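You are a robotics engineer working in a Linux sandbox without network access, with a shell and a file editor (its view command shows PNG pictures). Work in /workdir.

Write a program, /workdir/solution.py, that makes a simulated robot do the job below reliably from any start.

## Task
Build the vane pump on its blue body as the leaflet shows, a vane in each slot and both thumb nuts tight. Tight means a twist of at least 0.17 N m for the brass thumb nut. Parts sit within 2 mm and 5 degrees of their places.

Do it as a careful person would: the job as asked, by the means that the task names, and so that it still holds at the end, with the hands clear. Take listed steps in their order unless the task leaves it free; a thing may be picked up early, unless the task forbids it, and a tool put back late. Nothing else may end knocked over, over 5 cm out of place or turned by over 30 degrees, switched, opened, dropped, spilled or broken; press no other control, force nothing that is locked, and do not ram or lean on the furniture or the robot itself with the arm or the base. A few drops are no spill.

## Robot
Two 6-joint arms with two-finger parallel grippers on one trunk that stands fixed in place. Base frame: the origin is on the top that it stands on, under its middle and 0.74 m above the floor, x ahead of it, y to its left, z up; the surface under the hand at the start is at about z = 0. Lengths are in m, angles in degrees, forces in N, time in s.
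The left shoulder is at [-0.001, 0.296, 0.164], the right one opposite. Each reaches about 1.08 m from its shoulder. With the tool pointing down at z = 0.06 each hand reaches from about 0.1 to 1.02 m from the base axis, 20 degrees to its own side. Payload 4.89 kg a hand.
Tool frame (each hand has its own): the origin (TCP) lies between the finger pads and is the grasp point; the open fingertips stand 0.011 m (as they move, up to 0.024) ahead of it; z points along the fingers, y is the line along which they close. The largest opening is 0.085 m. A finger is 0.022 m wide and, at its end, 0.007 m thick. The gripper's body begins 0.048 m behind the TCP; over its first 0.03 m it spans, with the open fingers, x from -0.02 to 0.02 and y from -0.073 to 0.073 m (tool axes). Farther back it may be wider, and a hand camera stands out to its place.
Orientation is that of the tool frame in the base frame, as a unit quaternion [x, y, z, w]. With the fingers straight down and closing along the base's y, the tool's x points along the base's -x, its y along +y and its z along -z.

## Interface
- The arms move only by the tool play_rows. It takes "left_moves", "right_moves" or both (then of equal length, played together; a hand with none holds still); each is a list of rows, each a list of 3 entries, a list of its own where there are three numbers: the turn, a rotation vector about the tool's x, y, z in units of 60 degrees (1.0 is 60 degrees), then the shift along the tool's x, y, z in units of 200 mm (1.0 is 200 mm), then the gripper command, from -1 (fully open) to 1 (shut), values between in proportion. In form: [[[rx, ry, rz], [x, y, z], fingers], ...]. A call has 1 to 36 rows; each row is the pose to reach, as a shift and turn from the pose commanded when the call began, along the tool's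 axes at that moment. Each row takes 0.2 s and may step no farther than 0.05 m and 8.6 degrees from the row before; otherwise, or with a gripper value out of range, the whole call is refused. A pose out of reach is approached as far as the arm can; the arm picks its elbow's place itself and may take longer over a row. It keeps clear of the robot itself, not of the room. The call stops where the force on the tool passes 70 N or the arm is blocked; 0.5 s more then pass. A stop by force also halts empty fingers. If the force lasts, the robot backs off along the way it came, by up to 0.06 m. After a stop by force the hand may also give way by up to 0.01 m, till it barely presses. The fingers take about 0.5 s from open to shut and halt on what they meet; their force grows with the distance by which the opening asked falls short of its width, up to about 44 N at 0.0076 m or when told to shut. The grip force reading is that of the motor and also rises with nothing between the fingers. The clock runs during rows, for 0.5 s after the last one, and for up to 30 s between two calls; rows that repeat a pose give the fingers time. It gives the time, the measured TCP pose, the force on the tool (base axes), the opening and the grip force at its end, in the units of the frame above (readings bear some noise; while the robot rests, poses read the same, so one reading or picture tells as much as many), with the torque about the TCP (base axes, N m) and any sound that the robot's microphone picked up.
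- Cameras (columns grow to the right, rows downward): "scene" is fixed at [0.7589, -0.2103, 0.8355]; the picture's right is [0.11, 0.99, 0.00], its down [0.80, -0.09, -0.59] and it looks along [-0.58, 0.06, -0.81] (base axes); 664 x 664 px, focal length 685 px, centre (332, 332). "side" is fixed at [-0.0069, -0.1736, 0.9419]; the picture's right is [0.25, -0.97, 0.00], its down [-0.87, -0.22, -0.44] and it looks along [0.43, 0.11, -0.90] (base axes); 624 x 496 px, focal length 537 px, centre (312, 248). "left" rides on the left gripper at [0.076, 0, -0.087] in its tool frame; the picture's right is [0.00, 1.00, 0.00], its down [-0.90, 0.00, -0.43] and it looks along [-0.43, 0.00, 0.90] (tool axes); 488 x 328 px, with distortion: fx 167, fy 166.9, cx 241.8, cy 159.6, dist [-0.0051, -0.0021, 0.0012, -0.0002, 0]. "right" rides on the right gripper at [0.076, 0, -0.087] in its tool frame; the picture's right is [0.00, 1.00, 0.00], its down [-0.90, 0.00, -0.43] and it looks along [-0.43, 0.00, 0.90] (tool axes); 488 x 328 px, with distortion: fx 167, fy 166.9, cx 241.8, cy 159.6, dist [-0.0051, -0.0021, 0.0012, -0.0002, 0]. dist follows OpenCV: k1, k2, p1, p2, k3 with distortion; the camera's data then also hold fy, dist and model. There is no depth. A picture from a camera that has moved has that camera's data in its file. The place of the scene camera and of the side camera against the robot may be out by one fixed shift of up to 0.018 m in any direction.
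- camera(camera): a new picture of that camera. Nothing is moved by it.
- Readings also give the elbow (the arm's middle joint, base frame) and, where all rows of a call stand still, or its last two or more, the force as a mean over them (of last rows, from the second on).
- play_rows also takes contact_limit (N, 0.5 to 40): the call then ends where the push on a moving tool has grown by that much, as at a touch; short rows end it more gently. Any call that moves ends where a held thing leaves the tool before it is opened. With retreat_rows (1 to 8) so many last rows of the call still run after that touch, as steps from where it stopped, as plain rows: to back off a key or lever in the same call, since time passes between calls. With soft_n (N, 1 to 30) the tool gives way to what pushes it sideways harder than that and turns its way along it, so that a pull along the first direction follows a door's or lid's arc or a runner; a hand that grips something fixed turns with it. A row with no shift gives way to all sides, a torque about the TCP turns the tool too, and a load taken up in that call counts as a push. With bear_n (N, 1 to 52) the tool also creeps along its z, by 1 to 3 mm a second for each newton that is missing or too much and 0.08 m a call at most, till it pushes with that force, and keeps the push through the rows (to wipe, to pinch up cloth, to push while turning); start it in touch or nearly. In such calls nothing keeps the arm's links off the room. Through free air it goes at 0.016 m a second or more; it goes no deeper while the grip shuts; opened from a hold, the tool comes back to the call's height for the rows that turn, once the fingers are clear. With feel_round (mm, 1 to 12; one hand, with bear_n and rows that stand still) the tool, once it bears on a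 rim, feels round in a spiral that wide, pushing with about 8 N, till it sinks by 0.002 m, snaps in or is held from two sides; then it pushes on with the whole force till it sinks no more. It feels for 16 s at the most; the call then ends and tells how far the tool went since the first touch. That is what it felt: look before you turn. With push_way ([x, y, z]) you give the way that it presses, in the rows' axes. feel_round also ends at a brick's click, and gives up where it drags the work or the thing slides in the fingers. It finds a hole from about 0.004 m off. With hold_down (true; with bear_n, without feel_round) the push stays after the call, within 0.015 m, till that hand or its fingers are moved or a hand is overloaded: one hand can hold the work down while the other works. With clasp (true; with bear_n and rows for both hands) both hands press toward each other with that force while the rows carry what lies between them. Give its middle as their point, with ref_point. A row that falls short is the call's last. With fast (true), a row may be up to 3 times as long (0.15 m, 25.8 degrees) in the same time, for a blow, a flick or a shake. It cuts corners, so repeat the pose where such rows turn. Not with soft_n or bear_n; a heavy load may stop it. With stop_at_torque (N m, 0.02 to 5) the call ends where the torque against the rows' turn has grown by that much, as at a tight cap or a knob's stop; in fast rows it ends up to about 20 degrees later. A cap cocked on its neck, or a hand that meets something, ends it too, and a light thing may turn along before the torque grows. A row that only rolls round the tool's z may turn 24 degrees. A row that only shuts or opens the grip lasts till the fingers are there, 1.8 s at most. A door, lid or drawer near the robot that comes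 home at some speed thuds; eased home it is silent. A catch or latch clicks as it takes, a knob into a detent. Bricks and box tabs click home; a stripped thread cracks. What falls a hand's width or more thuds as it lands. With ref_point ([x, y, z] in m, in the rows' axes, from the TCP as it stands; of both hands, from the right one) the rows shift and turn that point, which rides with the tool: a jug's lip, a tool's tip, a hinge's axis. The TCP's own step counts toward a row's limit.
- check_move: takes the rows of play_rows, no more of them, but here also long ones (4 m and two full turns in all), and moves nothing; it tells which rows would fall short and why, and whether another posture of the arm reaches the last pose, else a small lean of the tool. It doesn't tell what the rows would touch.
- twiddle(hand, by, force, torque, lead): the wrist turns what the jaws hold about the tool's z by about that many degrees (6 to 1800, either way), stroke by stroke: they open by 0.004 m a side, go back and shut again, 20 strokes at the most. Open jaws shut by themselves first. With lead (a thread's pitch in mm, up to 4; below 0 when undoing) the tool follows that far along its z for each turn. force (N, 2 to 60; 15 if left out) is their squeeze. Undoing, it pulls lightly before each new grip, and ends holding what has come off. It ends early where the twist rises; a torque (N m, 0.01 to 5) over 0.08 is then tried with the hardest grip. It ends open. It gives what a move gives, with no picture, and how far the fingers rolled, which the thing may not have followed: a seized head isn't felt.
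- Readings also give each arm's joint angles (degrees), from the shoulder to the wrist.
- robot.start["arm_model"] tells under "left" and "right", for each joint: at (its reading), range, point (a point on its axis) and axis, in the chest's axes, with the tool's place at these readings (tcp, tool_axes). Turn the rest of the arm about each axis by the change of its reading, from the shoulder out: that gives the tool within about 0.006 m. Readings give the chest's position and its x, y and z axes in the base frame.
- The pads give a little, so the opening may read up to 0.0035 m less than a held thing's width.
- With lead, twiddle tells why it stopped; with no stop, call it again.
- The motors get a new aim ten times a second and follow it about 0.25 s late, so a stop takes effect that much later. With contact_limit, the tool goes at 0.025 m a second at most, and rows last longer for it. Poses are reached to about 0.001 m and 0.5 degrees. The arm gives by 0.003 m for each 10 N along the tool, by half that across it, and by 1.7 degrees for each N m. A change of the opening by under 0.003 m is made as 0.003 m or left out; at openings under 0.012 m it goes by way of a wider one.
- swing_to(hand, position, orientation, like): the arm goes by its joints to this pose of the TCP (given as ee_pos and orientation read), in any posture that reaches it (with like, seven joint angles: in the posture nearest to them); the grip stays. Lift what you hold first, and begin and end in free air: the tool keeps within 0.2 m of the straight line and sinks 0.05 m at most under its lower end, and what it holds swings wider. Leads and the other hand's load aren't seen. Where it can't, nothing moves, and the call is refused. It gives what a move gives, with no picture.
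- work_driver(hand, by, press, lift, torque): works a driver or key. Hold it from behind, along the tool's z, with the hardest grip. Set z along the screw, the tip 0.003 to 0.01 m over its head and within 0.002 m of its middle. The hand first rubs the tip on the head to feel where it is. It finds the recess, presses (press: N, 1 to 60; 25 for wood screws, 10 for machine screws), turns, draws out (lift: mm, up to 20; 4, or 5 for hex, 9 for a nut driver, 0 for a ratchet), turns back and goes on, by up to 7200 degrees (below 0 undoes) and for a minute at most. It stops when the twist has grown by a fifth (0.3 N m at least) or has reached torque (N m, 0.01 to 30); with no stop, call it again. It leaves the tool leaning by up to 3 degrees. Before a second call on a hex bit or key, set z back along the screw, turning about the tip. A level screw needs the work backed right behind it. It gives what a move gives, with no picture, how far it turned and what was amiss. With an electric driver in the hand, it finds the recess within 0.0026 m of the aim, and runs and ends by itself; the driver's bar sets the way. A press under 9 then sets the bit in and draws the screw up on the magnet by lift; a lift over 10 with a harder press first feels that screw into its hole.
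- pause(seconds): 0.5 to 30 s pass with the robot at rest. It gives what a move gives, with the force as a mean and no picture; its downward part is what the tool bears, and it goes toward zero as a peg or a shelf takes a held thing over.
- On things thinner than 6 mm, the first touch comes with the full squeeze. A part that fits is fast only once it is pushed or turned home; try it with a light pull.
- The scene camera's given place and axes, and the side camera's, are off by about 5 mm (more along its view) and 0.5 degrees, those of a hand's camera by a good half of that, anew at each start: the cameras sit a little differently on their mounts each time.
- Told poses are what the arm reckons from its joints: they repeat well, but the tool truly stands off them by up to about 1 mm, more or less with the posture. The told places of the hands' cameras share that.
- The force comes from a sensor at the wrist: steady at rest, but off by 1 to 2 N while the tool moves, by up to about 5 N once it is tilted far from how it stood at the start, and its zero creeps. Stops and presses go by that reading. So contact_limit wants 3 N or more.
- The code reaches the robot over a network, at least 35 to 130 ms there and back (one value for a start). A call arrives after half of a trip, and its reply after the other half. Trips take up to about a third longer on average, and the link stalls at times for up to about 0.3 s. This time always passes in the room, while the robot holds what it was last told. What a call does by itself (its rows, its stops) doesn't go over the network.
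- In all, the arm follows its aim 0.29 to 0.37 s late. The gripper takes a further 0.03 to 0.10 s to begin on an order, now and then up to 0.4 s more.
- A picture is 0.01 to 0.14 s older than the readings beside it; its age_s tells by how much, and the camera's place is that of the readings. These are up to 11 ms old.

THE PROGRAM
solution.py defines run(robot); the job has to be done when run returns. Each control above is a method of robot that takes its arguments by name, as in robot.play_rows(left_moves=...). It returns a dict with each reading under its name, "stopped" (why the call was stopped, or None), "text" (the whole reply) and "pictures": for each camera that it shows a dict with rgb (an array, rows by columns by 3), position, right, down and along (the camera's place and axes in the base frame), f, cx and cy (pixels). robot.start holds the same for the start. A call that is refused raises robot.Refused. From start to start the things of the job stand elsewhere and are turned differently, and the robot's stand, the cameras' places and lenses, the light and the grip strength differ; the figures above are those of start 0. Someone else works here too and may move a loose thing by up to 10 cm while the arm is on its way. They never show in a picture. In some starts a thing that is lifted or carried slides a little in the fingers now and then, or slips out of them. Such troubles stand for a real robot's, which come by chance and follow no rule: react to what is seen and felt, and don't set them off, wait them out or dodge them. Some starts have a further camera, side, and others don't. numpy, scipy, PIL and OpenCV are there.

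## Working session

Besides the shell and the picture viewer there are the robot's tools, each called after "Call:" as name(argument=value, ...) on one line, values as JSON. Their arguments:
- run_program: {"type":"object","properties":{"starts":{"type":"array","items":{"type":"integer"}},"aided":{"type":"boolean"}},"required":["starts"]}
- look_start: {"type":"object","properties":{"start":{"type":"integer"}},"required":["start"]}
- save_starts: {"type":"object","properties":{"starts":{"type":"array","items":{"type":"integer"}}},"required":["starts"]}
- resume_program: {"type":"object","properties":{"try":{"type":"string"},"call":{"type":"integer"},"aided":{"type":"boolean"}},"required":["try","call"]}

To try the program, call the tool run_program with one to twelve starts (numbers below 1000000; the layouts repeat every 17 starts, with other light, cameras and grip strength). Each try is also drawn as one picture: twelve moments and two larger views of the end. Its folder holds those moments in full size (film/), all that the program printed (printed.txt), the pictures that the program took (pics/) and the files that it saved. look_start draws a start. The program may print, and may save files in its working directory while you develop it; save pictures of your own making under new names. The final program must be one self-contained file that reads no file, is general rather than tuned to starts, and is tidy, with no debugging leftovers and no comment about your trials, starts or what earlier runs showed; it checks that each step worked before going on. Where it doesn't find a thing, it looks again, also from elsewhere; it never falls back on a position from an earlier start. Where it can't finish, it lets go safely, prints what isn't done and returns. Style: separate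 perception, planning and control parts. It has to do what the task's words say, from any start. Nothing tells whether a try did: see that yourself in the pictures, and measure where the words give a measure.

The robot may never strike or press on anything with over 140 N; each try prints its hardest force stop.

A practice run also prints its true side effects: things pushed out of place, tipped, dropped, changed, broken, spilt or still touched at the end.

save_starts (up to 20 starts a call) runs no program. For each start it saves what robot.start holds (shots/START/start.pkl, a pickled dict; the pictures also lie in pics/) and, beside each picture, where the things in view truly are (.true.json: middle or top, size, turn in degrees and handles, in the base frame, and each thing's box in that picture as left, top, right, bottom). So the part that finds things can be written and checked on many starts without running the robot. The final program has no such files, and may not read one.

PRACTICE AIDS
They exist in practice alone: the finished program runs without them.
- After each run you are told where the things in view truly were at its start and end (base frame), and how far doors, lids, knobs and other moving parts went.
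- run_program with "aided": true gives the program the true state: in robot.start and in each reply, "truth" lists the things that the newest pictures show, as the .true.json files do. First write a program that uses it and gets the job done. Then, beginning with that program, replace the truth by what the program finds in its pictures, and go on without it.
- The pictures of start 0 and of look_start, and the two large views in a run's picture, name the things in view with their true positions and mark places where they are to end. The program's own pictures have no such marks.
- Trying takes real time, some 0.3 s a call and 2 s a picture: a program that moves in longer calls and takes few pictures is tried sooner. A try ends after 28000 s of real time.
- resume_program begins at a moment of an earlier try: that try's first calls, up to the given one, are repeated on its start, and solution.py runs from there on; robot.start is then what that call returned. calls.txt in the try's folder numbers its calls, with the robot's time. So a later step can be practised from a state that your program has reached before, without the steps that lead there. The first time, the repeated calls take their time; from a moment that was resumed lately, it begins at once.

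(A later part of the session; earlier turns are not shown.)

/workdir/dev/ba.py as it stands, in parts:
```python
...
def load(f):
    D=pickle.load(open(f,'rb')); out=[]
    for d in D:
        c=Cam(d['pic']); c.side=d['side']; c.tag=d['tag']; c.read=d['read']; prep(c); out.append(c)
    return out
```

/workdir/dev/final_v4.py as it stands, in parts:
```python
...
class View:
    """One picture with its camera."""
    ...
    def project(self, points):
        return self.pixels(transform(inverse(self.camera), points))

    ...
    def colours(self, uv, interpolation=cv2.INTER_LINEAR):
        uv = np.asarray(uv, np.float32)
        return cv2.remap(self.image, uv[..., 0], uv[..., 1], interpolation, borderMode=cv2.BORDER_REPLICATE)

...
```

Call:
run_program(starts=[142,143,144,145,146,147,148,149,150,151,152,153])

```text
start 142: the program ran to its end; ended at 1391 s after 674 calls; force stops 0; side effects: none; picture: runs/066_start142/film.png
truly, at the start (base frame, m): pump dowel middle [0.371, -0.113, 0.029], turned -148.0 degrees; pump dowel middle [0.421, -0.194, 0.029], turned -148.0 degrees; hex drive shaft middle [0.396, -0.154, 0.053], turned -58.0 degrees; slotted rotor middle [0.201, -0.026, 0.013], turned 66.0 degrees; carbon vane middle [0.298, -0.158, 0.018], turned -58.0 degrees; carbon vane middle [0.323, -0.199, 0.018], turned -58.0 degrees; carbon vane middle [0.348, -0.24, 0.018], turned -58.0 degrees; carbon vane middle [0.33, -0.138, 0.018], turned -58.0 degrees; carbon vane middle [0.355, -0.179, 0.018], turned -58.0 degrees; carbon vane middle [0.381, -0.22, 0.018], turned -58.0 degrees; black cam ring middle [0.284, 0.167, 0.013], turned -21.0 degrees; pump cover middle [0.267, 0.341, 0.013], turned 76.0 degrees;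 brass thumb nut middle [0.224, -0.197, 0.011], turned 51.0 degrees; brass thumb nut middle [0.069, -0.099, 0.011], turned 85.0 degrees; vane pump leaflet middle [0.588, 0.031, 0.133], turned -89.0 degrees; change gear leaflet middle [0.589, -0.635, 0.133], turned -90.0 degrees
truly, at the end (base frame, m): pump dowel middle [0.333, 0.021, 0.05], turned -90.0 degrees; pump dowel middle [0.253, -0.021, 0.05], turned -60.0 degrees; hex drive shaft middle [0.29, 0.005, 0.056], turned -31.0 degrees; slotted rotor middle [0.29, 0.005, 0.053], turned 90.0 degrees; carbon vane middle [0.29, 0.025, 0.053], turned 90.0 degrees; carbon vane middle [0.272, 0.016, 0.053], turned -30.0 degrees; carbon vane middle [0.272, -0.005, 0.053], turned 29.0 degrees; carbon vane middle [0.29, -0.015, 0.053], turned 89.0 degrees; carbon vane middle [0.307, -0.005, 0.053], turned -31.0 degrees; carbon vane middle [0.308, 0.015, 0.053], turned 29.0 degrees; black cam ring middle [0.293, 0.005, 0.053], turned -90.0 degrees; pump cover middle [0.293, 0.005, 0.079], turned -90.0 degrees; brass thumb nut middle [0.274, 0.048, 0.086], turned 71.0 degrees; brass thumb nut middle [0.306, -0.038, 0.086], turned 53.0 degrees; vane holder middle [0.362, -0.175, 0.007], turned -58.0 degrees; vane pump leaflet middle [0.588, 0.031, 0.133], turned -89.0 degrees
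cover: the cover isn't between the fingers.
The pump is built and both thumb nuts are tight.

start 143: the program ran to its end; ended at 1360 s after 651 calls; force stops 0; side effects: none; picture: runs/066_start143/film.png
truly, at the start (base frame, m): pump dowel middle [0.353, -0.096, 0.029], turned 159.0 degrees; pump dowel middle [0.318, -0.185, 0.029], turned 159.0 degrees; hex drive shaft middle [0.335, -0.141, 0.053], turned -111.0 degrees; slotted rotor middle [0.187, 0.261, 0.013], turned -30.0 degrees; carbon vane middle [0.273, -0.064, 0.018], turned -111.0 degrees; carbon vane middle [0.255, -0.109, 0.018], turned -111.0 degrees; carbon vane middle [0.238, -0.154, 0.018], turned -111.0 degrees; carbon vane middle [0.308, -0.078, 0.018], turned -111.0 degrees; carbon vane middle [0.291, -0.123, 0.018], turned -111.0 degrees; carbon vane middle [0.273, -0.168, 0.018], turned -111.0 degrees; black cam ring middle [0.148, 0.051, 0.013], turned -179.0 degrees; pump cover middle [0.355, 0.273, 0.013], turned -94.0 degrees; brass thumb nut middle [0.382, 0.126, 0.011], turned -14.0 degrees; brass thumb nut middle [0.465, -0.028, 0.011], turned -91.0 degrees; vane pump leaflet middle [0.609, 0.064, 0.133], turned -89.0 degrees; bright steel gear middle [0.35, -0.34, 0.006], turned -91.0 degrees
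truly, at the end (base frame, m): pump dowel middle [0.333, 0.07, 0.05], turned 180.0 degrees; pump dowel middle [0.253, 0.029, 0.05], turned 180.0 degrees; hex drive shaft middle [0.29, 0.055, 0.056], turned -88.0 degrees; slotted rotor middle [0.29, 0.055, 0.053], turned -30.0 degrees; carbon vane middle [0.29, 0.075, 0.053], turned -90.0 degrees; carbon vane middle [0.273, 0.065, 0.053], turned 150.0 degrees; carbon vane middle [0.273, 0.045, 0.053], turned -150.0 degrees; carbon vane middle [0.29, 0.035, 0.053], turned -90.0 degrees; carbon vane middle [0.307, 0.045, 0.053], turned 150.0 degrees; carbon vane middle [0.308, 0.065, 0.053], turned -150.0 degrees; black cam ring middle [0.293, 0.055, 0.053], turned -90.0 degrees; pump cover middle [0.293, 0.055, 0.079], turned -90.0 degrees; brass thumb nut middle [0.306, 0.012, 0.086], turned -51.0 degrees; brass thumb nut middle [0.274, 0.098, 0.086], turned -129.0 degrees; vane holder middle [0.298, -0.126, 0.007], turned -111.0 degrees; vane pump leaflet middle [0.609, 0.064, 0.133], turned -89.0 degrees
cover: the cover isn't between the fingers.
The pump is built and both thumb nuts are tight.

start 144: the program ran to its end; ended at 1250 s after 617 calls; force stops 0; side effects: none; picture: runs/066_start144/film.png
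truly, at the start (base frame, m): pump dowel middle [0.379, -0.021, 0.029], turned 162.0 degrees; pump dowel middle [0.349, -0.112, 0.029], turned 162.0 degrees; hex drive shaft middle [0.364, -0.066, 0.053], turned -108.0 degrees; slotted rotor middle [0.268, 0.287, 0.013], turned 17.0 degrees; carbon vane middle [0.297, 0.006, 0.018], turned -108.0 degrees; carbon vane middle [0.282, -0.039, 0.018], turned -108.0 degrees; carbon vane middle [0.267, -0.085, 0.018], turned -108.0 degrees; carbon vane middle [0.333, -0.006, 0.018], turned -108.0 degrees; carbon vane middle [0.318, -0.051, 0.018], turned -108.0 degrees; carbon vane middle [0.303, -0.097, 0.018], turned -108.0 degrees; black cam ring middle [0.119, 0.087, 0.013], turned 105.0 degrees; pump cover middle [0.425, 0.199, 0.013], turned 35.0 degrees; brass thumb nut middle [0.246, -0.185, 0.011], turned -27.0 degrees; brass thumb nut middle [0.207, -0.082, 0.011], turned -86.0 degrees; vane pump leaflet middle [0.622, 0.26, 0.133], turned -88.0 degrees; bright steel gear middle [0.35, -0.24, 0.006], turned -91.0 degrees
truly, at the end (base frame, m): pump dowel middle [0.333, 0.17, 0.05], turned 180.0 degrees; pump dowel middle [0.253, 0.129, 0.05], turned -180.0 degrees; hex drive shaft middle [0.29, 0.155, 0.056], turned -90.0 degrees; slotted rotor middle [0.291, 0.155, 0.053], turned 30.0 degrees; carbon vane middle [0.29, 0.175, 0.053], turned -90.0 degrees; carbon vane middle [0.273, 0.165, 0.053], turned 152.0 degrees; carbon vane middle [0.273, 0.145, 0.053], turned -150.0 degrees; carbon vane middle [0.29, 0.134, 0.053], turned -90.0 degrees; carbon vane middle [0.308, 0.145, 0.053], turned 150.0 degrees; carbon vane middle [0.308, 0.165, 0.053], turned -150.0 degrees; black cam ring middle [0.293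, 0.155, 0.053], turned -90.0 degrees; pump cover middle [0.293, 0.155, 0.079], turned -90.0 degrees; brass thumb nut middle [0.306, 0.112, 0.086], turned -5.0 degrees; brass thumb nut middle [0.275, 0.198, 0.086], turned -94.0 degrees; vane holder middle [0.326, -0.054, 0.007], turned -108.0 degrees; vane pump leaflet middle [0.622, 0.26, 0.133], turned -88.0 degrees
The pump is built and both thumb nuts are tight.

start 145: the program ran to its end; ended at 1636 s after 792 calls; force stops 0; side effects: none; picture: runs/066_start145/film.png
truly, at the start (base frame, m): pump dowel middle [0.266, -0.173, 0.029], turned 179.0 degrees; pump dowel middle [0.265, -0.269, 0.029], turned 179.0 degrees; hex drive shaft middle [0.265, -0.221, 0.053], turned -91.0 degrees; slotted rotor middle [0.226, 0.138, 0.013], turned -118.0 degrees; carbon vane middle [0.18, -0.172, 0.018], turned -91.0 degrees; carbon vane middle [0.179, -0.22, 0.018], turned -91.0 degrees; carbon vane middle [0.179, -0.268, 0.018], turned -91.0 degrees; carbon vane middle [0.218, -0.173, 0.018], turned -91.0 degrees; carbon vane middle [0.217, -0.221, 0.018], turned -91.0 degrees; carbon vane middle [0.217, -0.269, 0.018], turned -91.0 degrees; black cam ring middle [0.1, 0.117, 0.013], turned -12.0 degrees; pump cover middle [0.112, 0.285, 0.013], turned -63.0 degrees; brass thumb nut middle [0.346, -0.047, 0.011], turned 158.0 degrees; brass thumb nut middle [0.16, -0.008, 0.011], turned -107.0 degrees; vane pump leaflet middle [0.551, -0.046, 0.133], turned -98.0 degrees; change gear leaflet middle [0.538, -0.635, 0.133], turned -90.0 degrees
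truly, at the end (base frame, m): pump dowel middle [0.283, 0.02, 0.05], turned 179.0 degrees; pump dowel middle [0.203, -0.021, 0.05], turned 179.0 degrees; hex drive shaft middle [0.24, 0.005, 0.056], turned -90.0 degrees; slotted rotor middle [0.24, 0.005, 0.053], turned -90.0 degrees; carbon vane middle [0.24, 0.025, 0.053], turned -90.0 degrees; carbon vane middle [0.222, 0.015, 0.053], turned -30.0 degrees; carbon vane middle [0.223, -0.005, 0.053], turned 30.0 degrees; carbon vane middle [0.24, -0.014, 0.053], turned -90.0 degrees; carbon vane middle [0.258, -0.005, 0.053], turned -30.0 degrees; carbon vane middle [0.257, 0.015, 0.053], turned 30.0 degrees; black cam ring middle [0.243, 0.005, 0.053], turned -90.0 degrees; pump cover middle [0.243, 0.005, 0.079], turned -90.0 degrees; brass thumb nut middle [0.224, 0.048, 0.086], turned -163.0 degrees; brass thumb nut middle [0.256, -0.038, 0.086], turned -94.0 degrees; vane holder middle [0.225, -0.221, 0.007], turned -91.0 degrees; vane pump leaflet middle [0.551, -0.046, 0.133], turned -98.0 degrees
cam ring: the fingers met something beside the cam ring.
rotor: the part slipped from the fingers.
The pump is built and both thumb nuts are tight.

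start 146: the program ran to its end; ended at 1857 s after 905 calls; force stops 0; side effects: none; picture: runs/066_start146/film.png
truly, at the start (base frame, m): pump dowel middle [0.214, -0.191, 0.029], turned -154.0 degrees; pump dowel middle [0.256, -0.278, 0.029], turned -154.0 degrees; hex drive shaft middle [0.235, -0.234, 0.053], turned -64.0 degrees; slotted rotor middle [0.377, -0.002, 0.013], turned -155.0 degrees; carbon vane middle [0.137, -0.228, 0.018], turned -64.0 degrees; carbon vane middle [0.158, -0.272, 0.018], turned -64.0 degrees; carbon vane middle [0.178, -0.315, 0.018], turned -64.0 degrees; carbon vane middle [0.171, -0.212, 0.018], turned -64.0 degrees; carbon vane middle [0.192, -0.255, 0.018], turned -64.0 degrees; carbon vane middle [0.213, -0.298, 0.018], turned -64.0 degrees; black cam ring middle [0.18, 0.117, 0.013], turned 64.0 degrees; pump cover middle [0.355, 0.245, 0.013], turned 94.0 degrees; brass thumb nut middle [0.388, -0.151, 0.011], turned -51.0 degrees; brass thumb nut middle [0.329, -0.116, 0.011], turned 126.0 degrees; change gear leaflet middle [0.539, -0.685, 0.133], turned -90.0 degrees; vane pump leaflet middle [0.563, 0.074, 0.133], turned -88.0 degrees
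truly, at the end (base frame, m): pump dowel middle [0.203, -0.071, 0.05], turned -6.0 degrees; pump dowel middle [0.283, -0.029, 0.05], turned -90.0 degrees; hex drive shaft middle [0.24, -0.045, 0.056], turned -30.0 degrees; slotted rotor middle [0.24, -0.045, 0.053], turned -90.0 degrees; carbon vane middle [0.24, -0.024, 0.053], turned -90.0 degrees; carbon vane middle [0.222, -0.035, 0.053], turned -30.0 degrees; carbon vane middle [0.222, -0.055, 0.053], turned 29.0 degrees; carbon vane middle [0.24, -0.065, 0.053], turned 90.0 degrees; carbon vane middle [0.257, -0.055, 0.053], turned -30.0 degrees; carbon vane middle [0.257, -0.035, 0.053], turned 30.0 degrees; black cam ring middle [0.243, -0.045, 0.053], turned -90.0 degrees; pump cover middle [0.243, -0.045, 0.079], turned -90.0 degrees; brass thumb nut middle [0.224, -0.002, 0.086], turned -122.0 degrees; brass thumb nut middle [0.256, -0.088, 0.086], turned 110.0 degrees; vane holder middle [0.199, -0.252, 0.007], turned -64.0 degrees; vane pump leaflet middle [0.563, 0.074, 0.133], turned -88.0 degrees
dowel 1: the part slipped from the fingers.
dowel 2: the part slipped from the fingers.
rotor: the fingers met something beside the rotor.
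vane 3: the part slipped from the fingers.
The pump is built and both thumb nuts are tight.

start 147: the program ran to its end; ended at 1698 s after 780 calls; force stops 0; side effects: none; picture: runs/066_start147/film.png
truly, at the start (base frame, m): pump dowel middle [0.283, -0.087, 0.029], turned 151.0 degrees; pump dowel middle [0.237, -0.171, 0.029], turned 151.0 degrees; hex drive shaft middle [0.26, -0.129, 0.053], turned -119.0 degrees; slotted rotor middle [0.367, 0.142, 0.013], turned -156.0 degrees; carbon vane middle [0.208, -0.045, 0.018], turned -119.0 degrees; carbon vane middle [0.185, -0.087, 0.018], turned -119.0 degrees; carbon vane middle [0.162, -0.129, 0.018], turned -119.0 degrees; carbon vane middle [0.241, -0.063, 0.018], turned -119.0 degrees; carbon vane middle [0.218, -0.105, 0.018], turned -119.0 degrees; carbon vane middle [0.195, -0.147, 0.018], turned -119.0 degrees; black cam ring middle [0.119, 0.168, 0.013], turned 132.0 degrees; pump cover middle [0.352, 0.403, 0.013], turned 62.0 degrees; brass thumb nut middle [0.44, -0.049, 0.011], turned 157.0 degrees; brass thumb nut middle [0.485, -0.109, 0.011], turned 158.0 degrees; vane pump leaflet middle [0.603, 0.184, 0.133], turned -91.0 degrees; bright steel gear middle [0.35, -0.34, 0.006], turned -91.0 degrees
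truly, at the end (base frame, m): pump dowel middle [0.333, 0.071, 0.05], turned 180.0 degrees; pump dowel middle [0.253, 0.029, 0.05], turned 180.0 degrees; hex drive shaft middle [0.29, 0.055, 0.056], turned -90.0 degrees; slotted rotor middle [0.29, 0.055, 0.053], turned -150.0 degrees; carbon vane middle [0.29, 0.074, 0.053], turned -90.0 degrees; carbon vane middle [0.273, 0.064, 0.053], turned -29.0 degrees; carbon vane middle [0.272, 0.044, 0.053], turned 29.0 degrees; carbon vane middle [0.29, 0.034, 0.053], turned 90.0 degrees; carbon vane middle [0.308, 0.044, 0.053], turned -30.0 degrees; carbon vane middle [0.307, 0.065, 0.053], turned 30.0 degrees; black cam ring middle [0.293, 0.055, 0.053], turned -90.0 degrees; pump cover middle [0.293, 0.055, 0.079], turned -90.0 degrees; brass thumb nut middle [0.306, 0.012, 0.086], turned 118.0 degrees; brass thumb nut middle [0.274, 0.098, 0.086], turned 116.0 degrees; vane holder middle [0.225, -0.109, 0.007], turned -119.0 degrees; vane pump leaflet middle [0.603, 0.184, 0.133], turned -91.0 degrees
vane 1: the vane doesn't go in.
thumb nut 1: the thumb nut isn't between the fingers.
The pump is built and both thumb nuts are tight.

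start 148: the program ran to its end; ended at 1438 s after 697 calls; force stops 1, the hardest at 70 N; side effects: none; picture: runs/066_start148/film.png
truly, at the start (base frame, m): pump dowel middle [0.214, -0.06, 0.029], turned -178.0 degrees; pump dowel middle [0.218, -0.156, 0.029], turned -178.0 degrees; hex drive shaft middle [0.216, -0.108, 0.053], turned -88.0 degrees; slotted rotor middle [0.375, 0.146, 0.013], turned -158.0 degrees; carbon vane middle [0.128, -0.063, 0.018], turned -88.0 degrees; carbon vane middle [0.13, -0.111, 0.018], turned -88.0 degrees; carbon vane middle [0.132, -0.159, 0.018], turned -88.0 degrees; carbon vane middle [0.166, -0.062, 0.018], turned -88.0 degrees; carbon vane middle [0.168, -0.11, 0.018], turned -88.0 degrees; carbon vane middle [0.17, -0.158, 0.018], turned -88.0 degrees; black cam ring middle [0.301, 0.321, 0.013], turned 160.0 degrees; pump cover middle [0.126, 0.11, 0.013], turned -178.0 degrees; brass thumb nut middle [0.338, -0.141, 0.011], turned 41.0 degrees; brass thumb nut middle [0.401, -0.222, 0.011], turned -46.0 degrees; vane pump leaflet middle [0.59, -0.066, 0.133], turned -98.0 degrees; change gear leaflet middle [0.588, -0.585, 0.133], turned -90.0 degrees
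truly, at the end (base frame, m): pump dowel middle [0.253, 0.029, 0.05], turned 180.0 degrees; hex drive shaft middle [0.29, 0.055, 0.056], turned -90.0 degrees; slotted rotor middle [0.29, 0.055, 0.053], turned -90.0 degrees; carbon vane middle [0.307, 0.064, 0.053], turned -150.0 degrees; black cam ring middle [0.293, 0.055, 0.053], turned -90.0 degrees; pump cover middle [0.293, 0.055, 0.079], turned -90.0 degrees; brass thumb nut middle [0.306, 0.012, 0.086], turned 25.0 degrees; brass thumb nut middle [0.274, 0.098, 0.086], turned 4.0 degrees; vane holder middle [0.176, -0.109, 0.007], turned -88.0 degrees; vane pump leaflet middle [0.59, -0.066, 0.133], turned -98.0 degrees
The pump is built and both thumb nuts are tight.

start 149: the program ran to its end; ended at 1328 s after 670 calls; force stops 0; side effects: none; picture: runs/066_start149/film.png
truly, at the start (base frame, m): pump dowel middle [0.444, -0.144, 0.029], turned 178.0 degrees; pump dowel middle [0.44, -0.24, 0.029], turned 178.0 degrees; hex drive shaft middle [0.442, -0.192, 0.053], turned -92.0 degrees; slotted rotor middle [0.396, 0.091, 0.013], turned 159.0 degrees; carbon vane middle [0.358, -0.14, 0.018], turned -92.0 degrees; carbon vane middle [0.356, -0.188, 0.018], turned -92.0 degrees; carbon vane middle [0.354, -0.236, 0.018], turned -92.0 degrees; carbon vane middle [0.396, -0.142, 0.018], turned -92.0 degrees; carbon vane middle [0.394, -0.19, 0.018], turned -92.0 degrees; carbon vane middle [0.392, -0.238, 0.018], turned -92.0 degrees; black cam ring middle [0.219, 0.064, 0.013], turned 7.0 degrees; pump cover middle [0.345, 0.212, 0.013], turned 88.0 degrees; brass thumb nut middle [0.195, -0.155, 0.011], turned -24.0 degrees; brass thumb nut middle [0.456, 0.006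, 0.011], turned 34.0 degrees; vane pump leaflet middle [0.609, 0.01, 0.133], turned -83.0 degrees; change gear leaflet middle [0.589, -0.685, 0.133], turned -90.0 degrees
truly, at the end (base frame, m): pump dowel middle [0.333, -0.029, 0.05], turned 150.0 degrees; pump dowel middle [0.253, -0.071, 0.05], turned 150.0 degrees; hex drive shaft middle [0.29, -0.045, 0.056], turned -30.0 degrees; slotted rotor middle [0.29, -0.045, 0.053], turned -150.0 degrees; carbon vane middle [0.291, -0.025, 0.053], turned -92.0 degrees; carbon vane middle [0.272, -0.034, 0.053], turned 151.0 degrees; carbon vane middle [0.273, -0.055, 0.053], turned -150.0 degrees; carbon vane middle [0.29, -0.065, 0.053], turned -89.0 degrees; carbon vane middle [0.307, -0.055, 0.053], turned 150.0 degrees; carbon vane middle [0.307, -0.035, 0.053], turned -150.0 degrees; black cam ring middle [0.293, -0.045, 0.053], turned -90.0 degrees; pump cover middle [0.293, -0.045, 0.079], turned -90.0 degrees; brass thumb nut middle [0.274, -0.002, 0.086], turned -6.0 degrees; brass thumb nut middle [0.306, -0.088, 0.086], turned 51.0 degrees; vane holder middle [0.402, -0.19, 0.007], turned -92.0 degrees; vane pump leaflet middle [0.609, 0.01, 0.133], turned -83.0 degrees
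The pump is built and both thumb nuts are tight.

start 150: the program ran to its end; ended at 1262 s after 632 calls; force stops 0; side effects: none; picture: runs/066_start150/film.png
truly, at the start (base frame, m): pump dowel middle [0.251, -0.205, 0.029], turned -160.0 degrees; pump dowel middle [0.285, -0.295, 0.029], turned -160.0 degrees; hex drive shaft middle [0.268, -0.25, 0.053], turned -70.0 degrees; slotted rotor middle [0.085, 0.27, 0.013], turned -143.0 degrees; carbon vane middle [0.17, -0.235, 0.018], turned -70.0 degrees; carbon vane middle [0.187, -0.28, 0.018], turned -70.0 degrees; carbon vane middle [0.204, -0.325, 0.018], turned -70.0 degrees; carbon vane middle [0.206, -0.222, 0.018], turned -70.0 degrees; carbon vane middle [0.223, -0.267, 0.018], turned -70.0 degrees; carbon vane middle [0.24, -0.312, 0.018], turned -70.0 degrees; black cam ring middle [0.367, 0.307, 0.013], turned -48.0 degrees; pump cover middle [0.2, 0.105, 0.013], turned 103.0 degrees; brass thumb nut middle [0.174, -0.104, 0.011], turned 20.0 degrees; brass thumb nut middle [0.384, -0.302, 0.011], turned -62.0 degrees; vane pump leaflet middle [0.564, -0.012, 0.133], turned -75.0 degrees; change gear leaflet middle [0.589, -0.685, 0.133], turned -90.0 degrees
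truly, at the end (base frame, m): pump dowel middle [0.333, -0.029, 0.05], turned -90.0 degrees; pump dowel middle [0.253, -0.071, 0.05], turned -90.0 degrees; hex drive shaft middle [0.29, -0.045, 0.056], turned -30.0 degrees; carbon vane middle [0.29, -0.025, 0.053], turned -90.0 degrees; carbon vane middle [0.272, -0.035, 0.053], turned -33.0 degrees; carbon vane middle [0.272, -0.055, 0.053], turned 30.0 degrees; carbon vane middle [0.29, -0.065, 0.053], turned -91.0 degrees; carbon vane middle [0.307, -0.055, 0.053], turned -30.0 degrees; carbon vane middle [0.308, -0.035, 0.053], turned 31.0 degrees; black cam ring middle [0.293, -0.045, 0.053], turned -90.0 degrees; pump cover middle [0.293, -0.045, 0.079], turned -90.0 degrees; brass thumb nut middle [0.306, -0.088, 0.086], turned 11.0 degrees; brass thumb nut middle [0.274, -0.002, 0.086], turned -135.0 degrees; vane pump leaflet middle [0.564, -0.012, 0.133], turned -75.0 degrees; vane holder middle [0.23, -0.264, 0.007], turned -70.0 degrees
The pump is built and both thumb nuts are tight.

start 151: the program ran to its end; ended at 1627 s after 776 calls; force stops 0; side effects: none; picture: runs/066_start151/film.png
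truly, at the start (base frame, m): pump dowel middle [0.258, -0.112, 0.029], turned 168.0 degrees; pump dowel middle [0.237, -0.205, 0.029], turned 168.0 degrees; hex drive shaft middle [0.248, -0.159, 0.053], turned -102.0 degrees; slotted rotor middle [0.105, 0.121, 0.013], turned 10.0 degrees; carbon vane middle [0.174, -0.093, 0.018], turned -102.0 degrees; carbon vane middle [0.164, -0.14, 0.018], turned -102.0 degrees; carbon vane middle [0.153, -0.187, 0.018], turned -102.0 degrees; carbon vane middle [0.211, -0.101, 0.018], turned -102.0 degrees; carbon vane middle [0.201, -0.148, 0.018], turned -102.0 degrees; carbon vane middle [0.19, -0.195, 0.018], turned -102.0 degrees; black cam ring middle [0.146, 0.273, 0.013], turned 56.0 degrees; pump cover middle [0.365, 0.167, 0.013], turned -131.0 degrees; brass thumb nut middle [0.45, -0.063, 0.011], turned -67.0 degrees; brass thumb nut middle [0.377, 0.057, 0.011], turned -78.0 degrees; vane pump leaflet middle [0.61, 0.088, 0.133], turned -94.0 degrees; change gear leaflet middle [0.589, -0.585, 0.133], turned -90.0 degrees
truly, at the end (base frame, m): pump dowel middle [0.253, 0.029, 0.05], turned -132.0 degrees; pump dowel middle [0.333, 0.07, 0.05], turned 180.0 degrees; hex drive shaft middle [0.29, 0.055, 0.056], turned -90.0 degrees; slotted rotor middle [0.289, 0.055, 0.053], turned -30.0 degrees; carbon vane middle [0.29, 0.076, 0.053], turned -90.0 degrees; carbon vane middle [0.272, 0.065, 0.053], turned 150.0 degrees; carbon vane middle [0.272, 0.045, 0.053], turned -151.0 degrees; carbon vane middle [0.29, 0.035, 0.053], turned -90.0 degrees; carbon vane middle [0.306, 0.045, 0.053], turned 150.0 degrees; carbon vane middle [0.307, 0.065, 0.053], turned -150.0 degrees; black cam ring middle [0.293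, 0.055, 0.053], turned -90.0 degrees; pump cover middle [0.293, 0.055, 0.079], turned -90.0 degrees; brass thumb nut middle [0.306, 0.012, 0.086], turned -57.0 degrees; brass thumb nut middle [0.274, 0.098, 0.086], turned -32.0 degrees; vane holder middle [0.208, -0.15, 0.007], turned -102.0 degrees; vane pump leaflet middle [0.61, 0.088, 0.133], turned -94.0 degrees
dowel 1: the part slipped from the fingers.
vane 4: the part slipped from the fingers.
The pump is built and both thumb nuts are tight.

start 152: the program ran to its end; ended at 1523 s after 741 calls; force stops 0; side effects: none; picture: runs/066_start152/film.png
truly, at the start (base frame, m): pump dowel middle [0.265, -0.096, 0.029], turned 158.0 degrees; pump dowel middle [0.229, -0.185, 0.029], turned 158.0 degrees; hex drive shaft middle [0.247, -0.141, 0.053], turned -112.0 degrees; slotted rotor middle [0.211, 0.142, 0.013], turned -134.0 degrees; carbon vane middle [0.185, -0.064, 0.018], turned -112.0 degrees; carbon vane middle [0.167, -0.108, 0.018], turned -112.0 degrees; carbon vane middle [0.149, -0.153, 0.018], turned -112.0 degrees; carbon vane middle [0.22, -0.078, 0.018], turned -112.0 degrees; carbon vane middle [0.202, -0.123, 0.018], turned -112.0 degrees; carbon vane middle [0.184, -0.167, 0.018], turned -112.0 degrees; black cam ring middle [0.266, 0.352, 0.013], turned 103.0 degrees; pump cover middle [0.4, 0.155, 0.013], turned -101.0 degrees; brass thumb nut middle [0.375, 0.012, 0.011], turned -134.0 degrees; brass thumb nut middle [0.401, -0.199, 0.011], turned 21.0 degrees; vane pump leaflet middle [0.597, 0.052, 0.133], turned -91.0 degrees; change gear leaflet middle [0.588, -0.585, 0.133], turned -90.0 degrees
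truly, at the end (base frame, m): pump dowel middle [0.253, 0.029, 0.05], turned 180.0 degrees; hex drive shaft middle [0.29, 0.055, 0.056], turned -90.0 degrees; slotted rotor middle [0.29, 0.055, 0.053], turned -90.0 degrees; carbon vane middle [0.308, 0.045, 0.053], turned 150.0 degrees; black cam ring middle [0.293, 0.055, 0.053], turned -90.0 degrees; pump cover middle [0.293, 0.055, 0.079], turned -90.0 degrees; brass thumb nut middle [0.274, 0.098, 0.086], turned -87.0 degrees; brass thumb nut middle [0.306, 0.012, 0.086], turned 39.0 degrees; vane holder middle [0.21, -0.126, 0.007], turned -112.0 degrees; vane pump leaflet middle [0.597, 0.052, 0.133], turned -91.0 degrees
vane 2: the part slipped from the fingers.
vane 6: the part slipped from the fingers.
The pump is built and both thumb nuts are tight.

start 153: the program ran to its end; ended at 1296 s after 635 calls; force stops 0; side effects: none; picture: runs/066_start153/film.png
truly, at the start (base frame, m): pump dowel middle [0.374, -0.203, 0.029], turned 159.0 degrees; pump dowel middle [0.34, -0.293, 0.029], turned 159.0 degrees; hex drive shaft middle [0.357, -0.248, 0.053], turned -111.0 degrees; slotted rotor middle [0.313, 0.189, 0.013], turned 164.0 degrees; carbon vane middle [0.294, -0.173, 0.018], turned -111.0 degrees; carbon vane middle [0.277, -0.218, 0.018], turned -111.0 degrees; carbon vane middle [0.26, -0.263, 0.018], turned -111.0 degrees; carbon vane middle [0.329, -0.186, 0.018], turned -111.0 degrees; carbon vane middle [0.312, -0.231, 0.018], turned -111.0 degrees; carbon vane middle [0.295, -0.276, 0.018], turned -111.0 degrees; black cam ring middle [0.153, 0.052, 0.013], turned 166.0 degrees; pump cover middle [0.419, 0.072, 0.013], turned 28.0 degrees; brass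 thumb nut middle [0.299, 0.094, 0.011], turned -134.0 degrees; brass thumb nut middle [0.256, -0.362, 0.011], turned -28.0 degrees; vane pump leaflet middle [0.628, -0.084, 0.133], turned -89.0 degrees; bright steel gear middle [0.35, -0.44, 0.006], turned -91.0 degrees
truly, at the end (base frame, m): pump dowel middle [0.333, -0.029, 0.05], turned 146.0 degrees; pump dowel middle [0.253, -0.071, 0.05], turned 150.0 degrees; hex drive shaft middle [0.29, -0.045, 0.056], turned -90.0 degrees; slotted rotor middle [0.29, -0.045, 0.053], turned 150.0 degrees; carbon vane middle [0.29, -0.025, 0.053], turned -90.0 degrees; carbon vane middle [0.273, -0.035, 0.053], turned 150.0 degrees; carbon vane middle [0.273, -0.055, 0.053], turned -149.0 degrees; carbon vane middle [0.29, -0.065, 0.053], turned -91.0 degrees; carbon vane middle [0.307, -0.055, 0.053], turned 151.0 degrees; carbon vane middle [0.307, -0.035, 0.053], turned -150.0 degrees; black cam ring middle [0.293, -0.045, 0.053], turned -90.0 degrees; pump cover middle [0.293, -0.045, 0.079], turned -90.0 degrees; brass thumb nut middle [0.306, -0.088, 0.086], turned -177.0 degrees; brass thumb nut middle [0.274, -0.002, 0.086], turned -38.0 degrees; vane holder middle [0.32, -0.234, 0.007], turned -111.0 degrees; vane pump leaflet middle [0.628, -0.084, 0.133], turned -89.0 degrees
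The pump is built and both thumb nuts are tight.
```

```bash
cd /workdir/runs; cat 066_start148/printed.txt; grep -v "s \(play_rows\|camera\|check_move\|twiddle\)$" 066_start148/calls.txt | head; ls 066_start148/pics | wc -l; ls 066_start148/pics | tail -4; ls 066_start152/pics | wc -l; f=$(ls 066_start148/pics/*.json | tail -1); cat $f | cut -c1-500; grep -n "twiddle" 066_start148/calls.txt | head -8; python - <<'EOF'
import json, glob
for s in (148, 152):
    fs = sorted(glob.glob(f'/workdir/runs/066_start{s}/pics/*.json'))
    print(s, [(f.split('/')[-1][:-5], round(json.load(open(f))['position'][2] * 1000)) for f in fs[-42:] if 'position' in json.load(open(f))])
EOF
```

```text
The pump is built and both thumb nuts are tight.
184
719_right.json
719_right.png
753_right.json
753_right.png
218
{"position": [0.2355, 0.0321, 0.2306], "right": [-0.8659, 0.5002, -0.0006], "down": [0.4518, 0.7827, 0.4281], "along": [0.2147, 0.3705, -0.9037], "f": 167.0, "cx": 241.8, "cy": 159.6, "fy": 166.9, "dist": [-0.0051, -0.0021, 0.0012, -0.0002, 0], "model": "radial", "age_s": 0.025}
628:628 1093.0 s twiddle
629:629 1154.8 s twiddle
630:630 1188.4 s twiddle
667:667 1303.2 s twiddle
668:668 1363.8 s twiddle
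669:669 1397.3 s twiddle
148 [('381_right', 233), ('384_right', 150), ('409_right', 231), ('413_right', 233), ('415_right', 151), ('440_right', 232), ('444_right', 232), ('446_right', 152), ('471_right', 231), ('475_right', 233), ('477_right', 150), ('501_right', 231), ('505_right', 233), ('507_right', 151), ('531_right', 231), ('536_right', 131), ('540_right', 157), ('544_right', 158), ('549_right', 156), ('553_right', 133), ('559_right', 156), ('605_right', 132), ('610_right', 157), ('614_right', 157), ('619_right', 156), ('623_right', 131), ('628_right', 156), ('634_right', 231), ('637_right', 144), ('640_right', 123), ('645_right', 235), ('662_right', 231), ('666_right', 232), ('668_right', 141), ('672_right', 120), ('677_right', 213), ('704_right', 230), ('709_right', 231), ('711_right', 141), ('714_right', 120), ('719_right', 213), ('753_right', 231)]
152 [('488_right', 230), ('490_right', 149), ('515_right', 230), ('519_right', 230), ('521_right', 149), ('546_right', 230), ('565_right', 227), ('568_right', 227), ('571_right', 227), ('576_right', 132), ('580_right', 132), ('584_right', 132), ('612_right', 227), ('615_right', 226), ('618_right', 227), ('621_right', 227), ('625_right', 226), ('628_right', 226), ('632_right', 231), ('634_right', 145), ('658_right', 230), ('662_right', 131), ('666_right', 157), ('670_right', 156), ('675_right', 156), ('679_right', 132), ('685_right', 157), ('690_right', 231), ('692_right', 144), ('695_right', 124), ('700_right', 235), ('718_right', 231), ('722_right', 231), ('725_right', 140), ('728_right', 120), ('733_right', 213), ('758_right', 230), ('762_right', 231), ('764_right', 140), ('767_right', 120), ('772_right', 213), ('798_right', 230)]
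```

View /workdir/runs/066_start148/film.png

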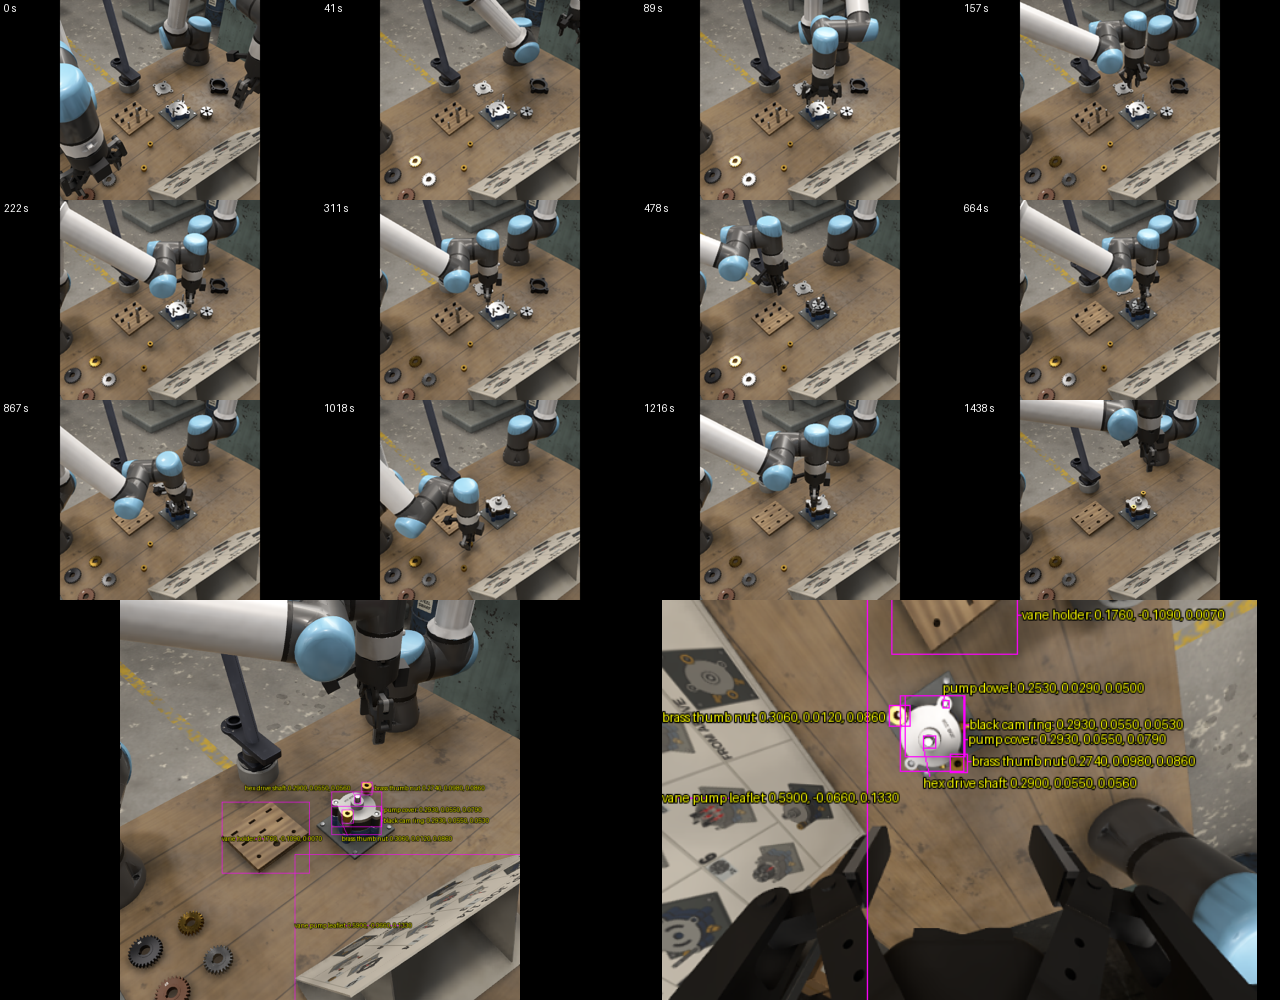

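```bash
cd /workdir/dev; python - <<'EOF'
import json, cv2, numpy as np, importlib.util
import final_v4 as S
rows = []
for s, names in ((148, ('605', '610', '619', '623')), (152, ('662', '666', '675', '679'))):
    ims = []
    for n in names:
        p = json.load(open(f'/workdir/runs/066_start{s}/pics/{n}_right.json')); p['rgb'] = cv2.imread(f'/workdir/runs/066_start{s}/pics/{n}_right.png')[..., ::-1].copy()
        v = S.View(p)
        xs = np.arange(-54, 54, .3)
        grid = np.stack([*np.meshgrid(290 + xs, 55 - xs), np.full((len(xs), len(xs)), 66.)], -1)
        im = v.colours(v.project(grid), cv2.INTER_CUBIC).clip(0, 255).astype(np.uint8).copy()
        cv2.putText(im, f'{s}:{n}', (3, 14), 0, .5, (255, 255, 0)); ims.append(im)
    rows.append(np.hstack(ims))
cv2.imwrite('/tmp/precover.png', np.vstack(rows)[..., ::-1])
EOF
sed -n 495,560p ../runs/066_start148/calls.txt | awk '{printf "%s:%s:%s ", $1, $2, substr($4,1,2)}'; ls ../runs/066_start148
```

```text
495:794.4:pl 496:798.9:pl 497:799.0:ca 498:800.6:pl 499:800.7:ch 500:802.3:pl 501:806.8:pl 502:806.9:ca 503:806.9:ch 504:811.1:pl 505:816.9:pl 506:816.9:ca 507:817.0:ch 508:822.0:pl 509:823.3:pl 510:827.9:pl 511:827.9:ca 512:829.5:pl 513:830.1:ch 514:831.6:pl 515:835.8:pl 516:839.2:pl 517:840.4:pl 518:841.5:pl 519:842.7:pl 520:843.8:pl 521:845.0:pl 522:846.4:pl 523:847.8:pl 524:850.4:pl 525:852.1:pl 526:852.7:ch 527:855.5:pl 528:858.8:pl 529:860.0:pl 530:861.1:pl 531:862.3:pl 532:863.5:pl 533:864.6:pl 534:865.8:pl 535:867.2:pl 536:868.5:pl 537:871.1:pl 538:872.8:pl 539:873.4:ch 540:877.9:pl 541:881.3:pl 542:882.5:pl 543:883.6:pl 544:884.8:pl 545:886.0:pl 546:887.1:pl 547:888.3:pl 548:889.6:pl 549:891.1:pl 550:893.6:pl 551:895.4:pl 552:895.4:ch 553:897.0:pl 554:899.0:pl 555:904.7:pl 556:904.8:ca 557:904.9:ch 558:909.6:pl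 559:914.2:pl 560:914.3:ca calls.txt
film
film.png
pics
printed.txt
solution.py
```

View /tmp/precover.png

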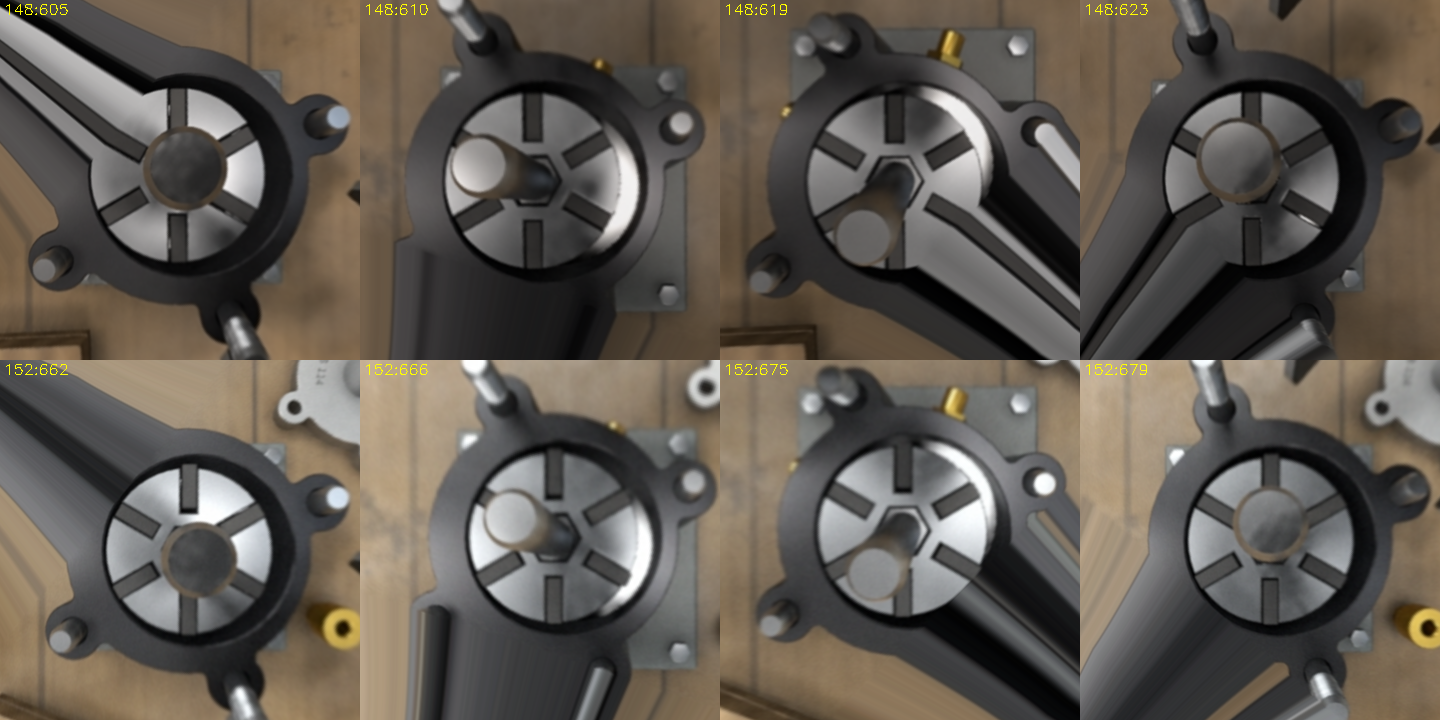

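```bash
cd /workdir; md5sum solution.py runs/066_start153/solution.py; grep -c "dev(\|say(\|truth\|DEV\|_Spy\|open(\|pickle" solution.py; grep -n "^import\|^from\|^# ====" solution.py | cut -c1-110; tail -16 solution.py
```

```text
e4476206971e808916e25d3583326b56  solution.py
e4476206971e808916e25d3583326b56  runs/066_start153/solution.py
0
7:import copy
8:import functools
9:import itertools
10:from dataclasses import dataclass, field
12:import cv2
13:import numpy as np
14:from scipy import fft
15:from scipy.spatial import ConvexHull
16:from scipy.spatial.transform import Rotation
18:# ====================================================================================== GEOMETRY
337:# ====================================================================================== PERCEPTION
794:# ====================================================================================== CONTROL
1070:# ====================================================================================== PLANNING
1477:# ====================================================================================== THE JOB

def run(robot):
    bench = Bench(robot)
    scout = Scout(bench)
    fitter = Fitter(bench, scout)
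    try:
        scout.survey()
        for step in STEPS:
            if step.kind is COVERS:
                fitter.bed_vanes()
            fitter.fit(step)
        print("The pump is built and both thumb nuts are tight.")
    except (Hopeless, Trouble) as reason:
        print(f"Stopped: {reason}. Not done: {', '.join(step.name for step in STEPS if step not in bench.fitted)}.")
    finally:
        fitter.withdraw()
```

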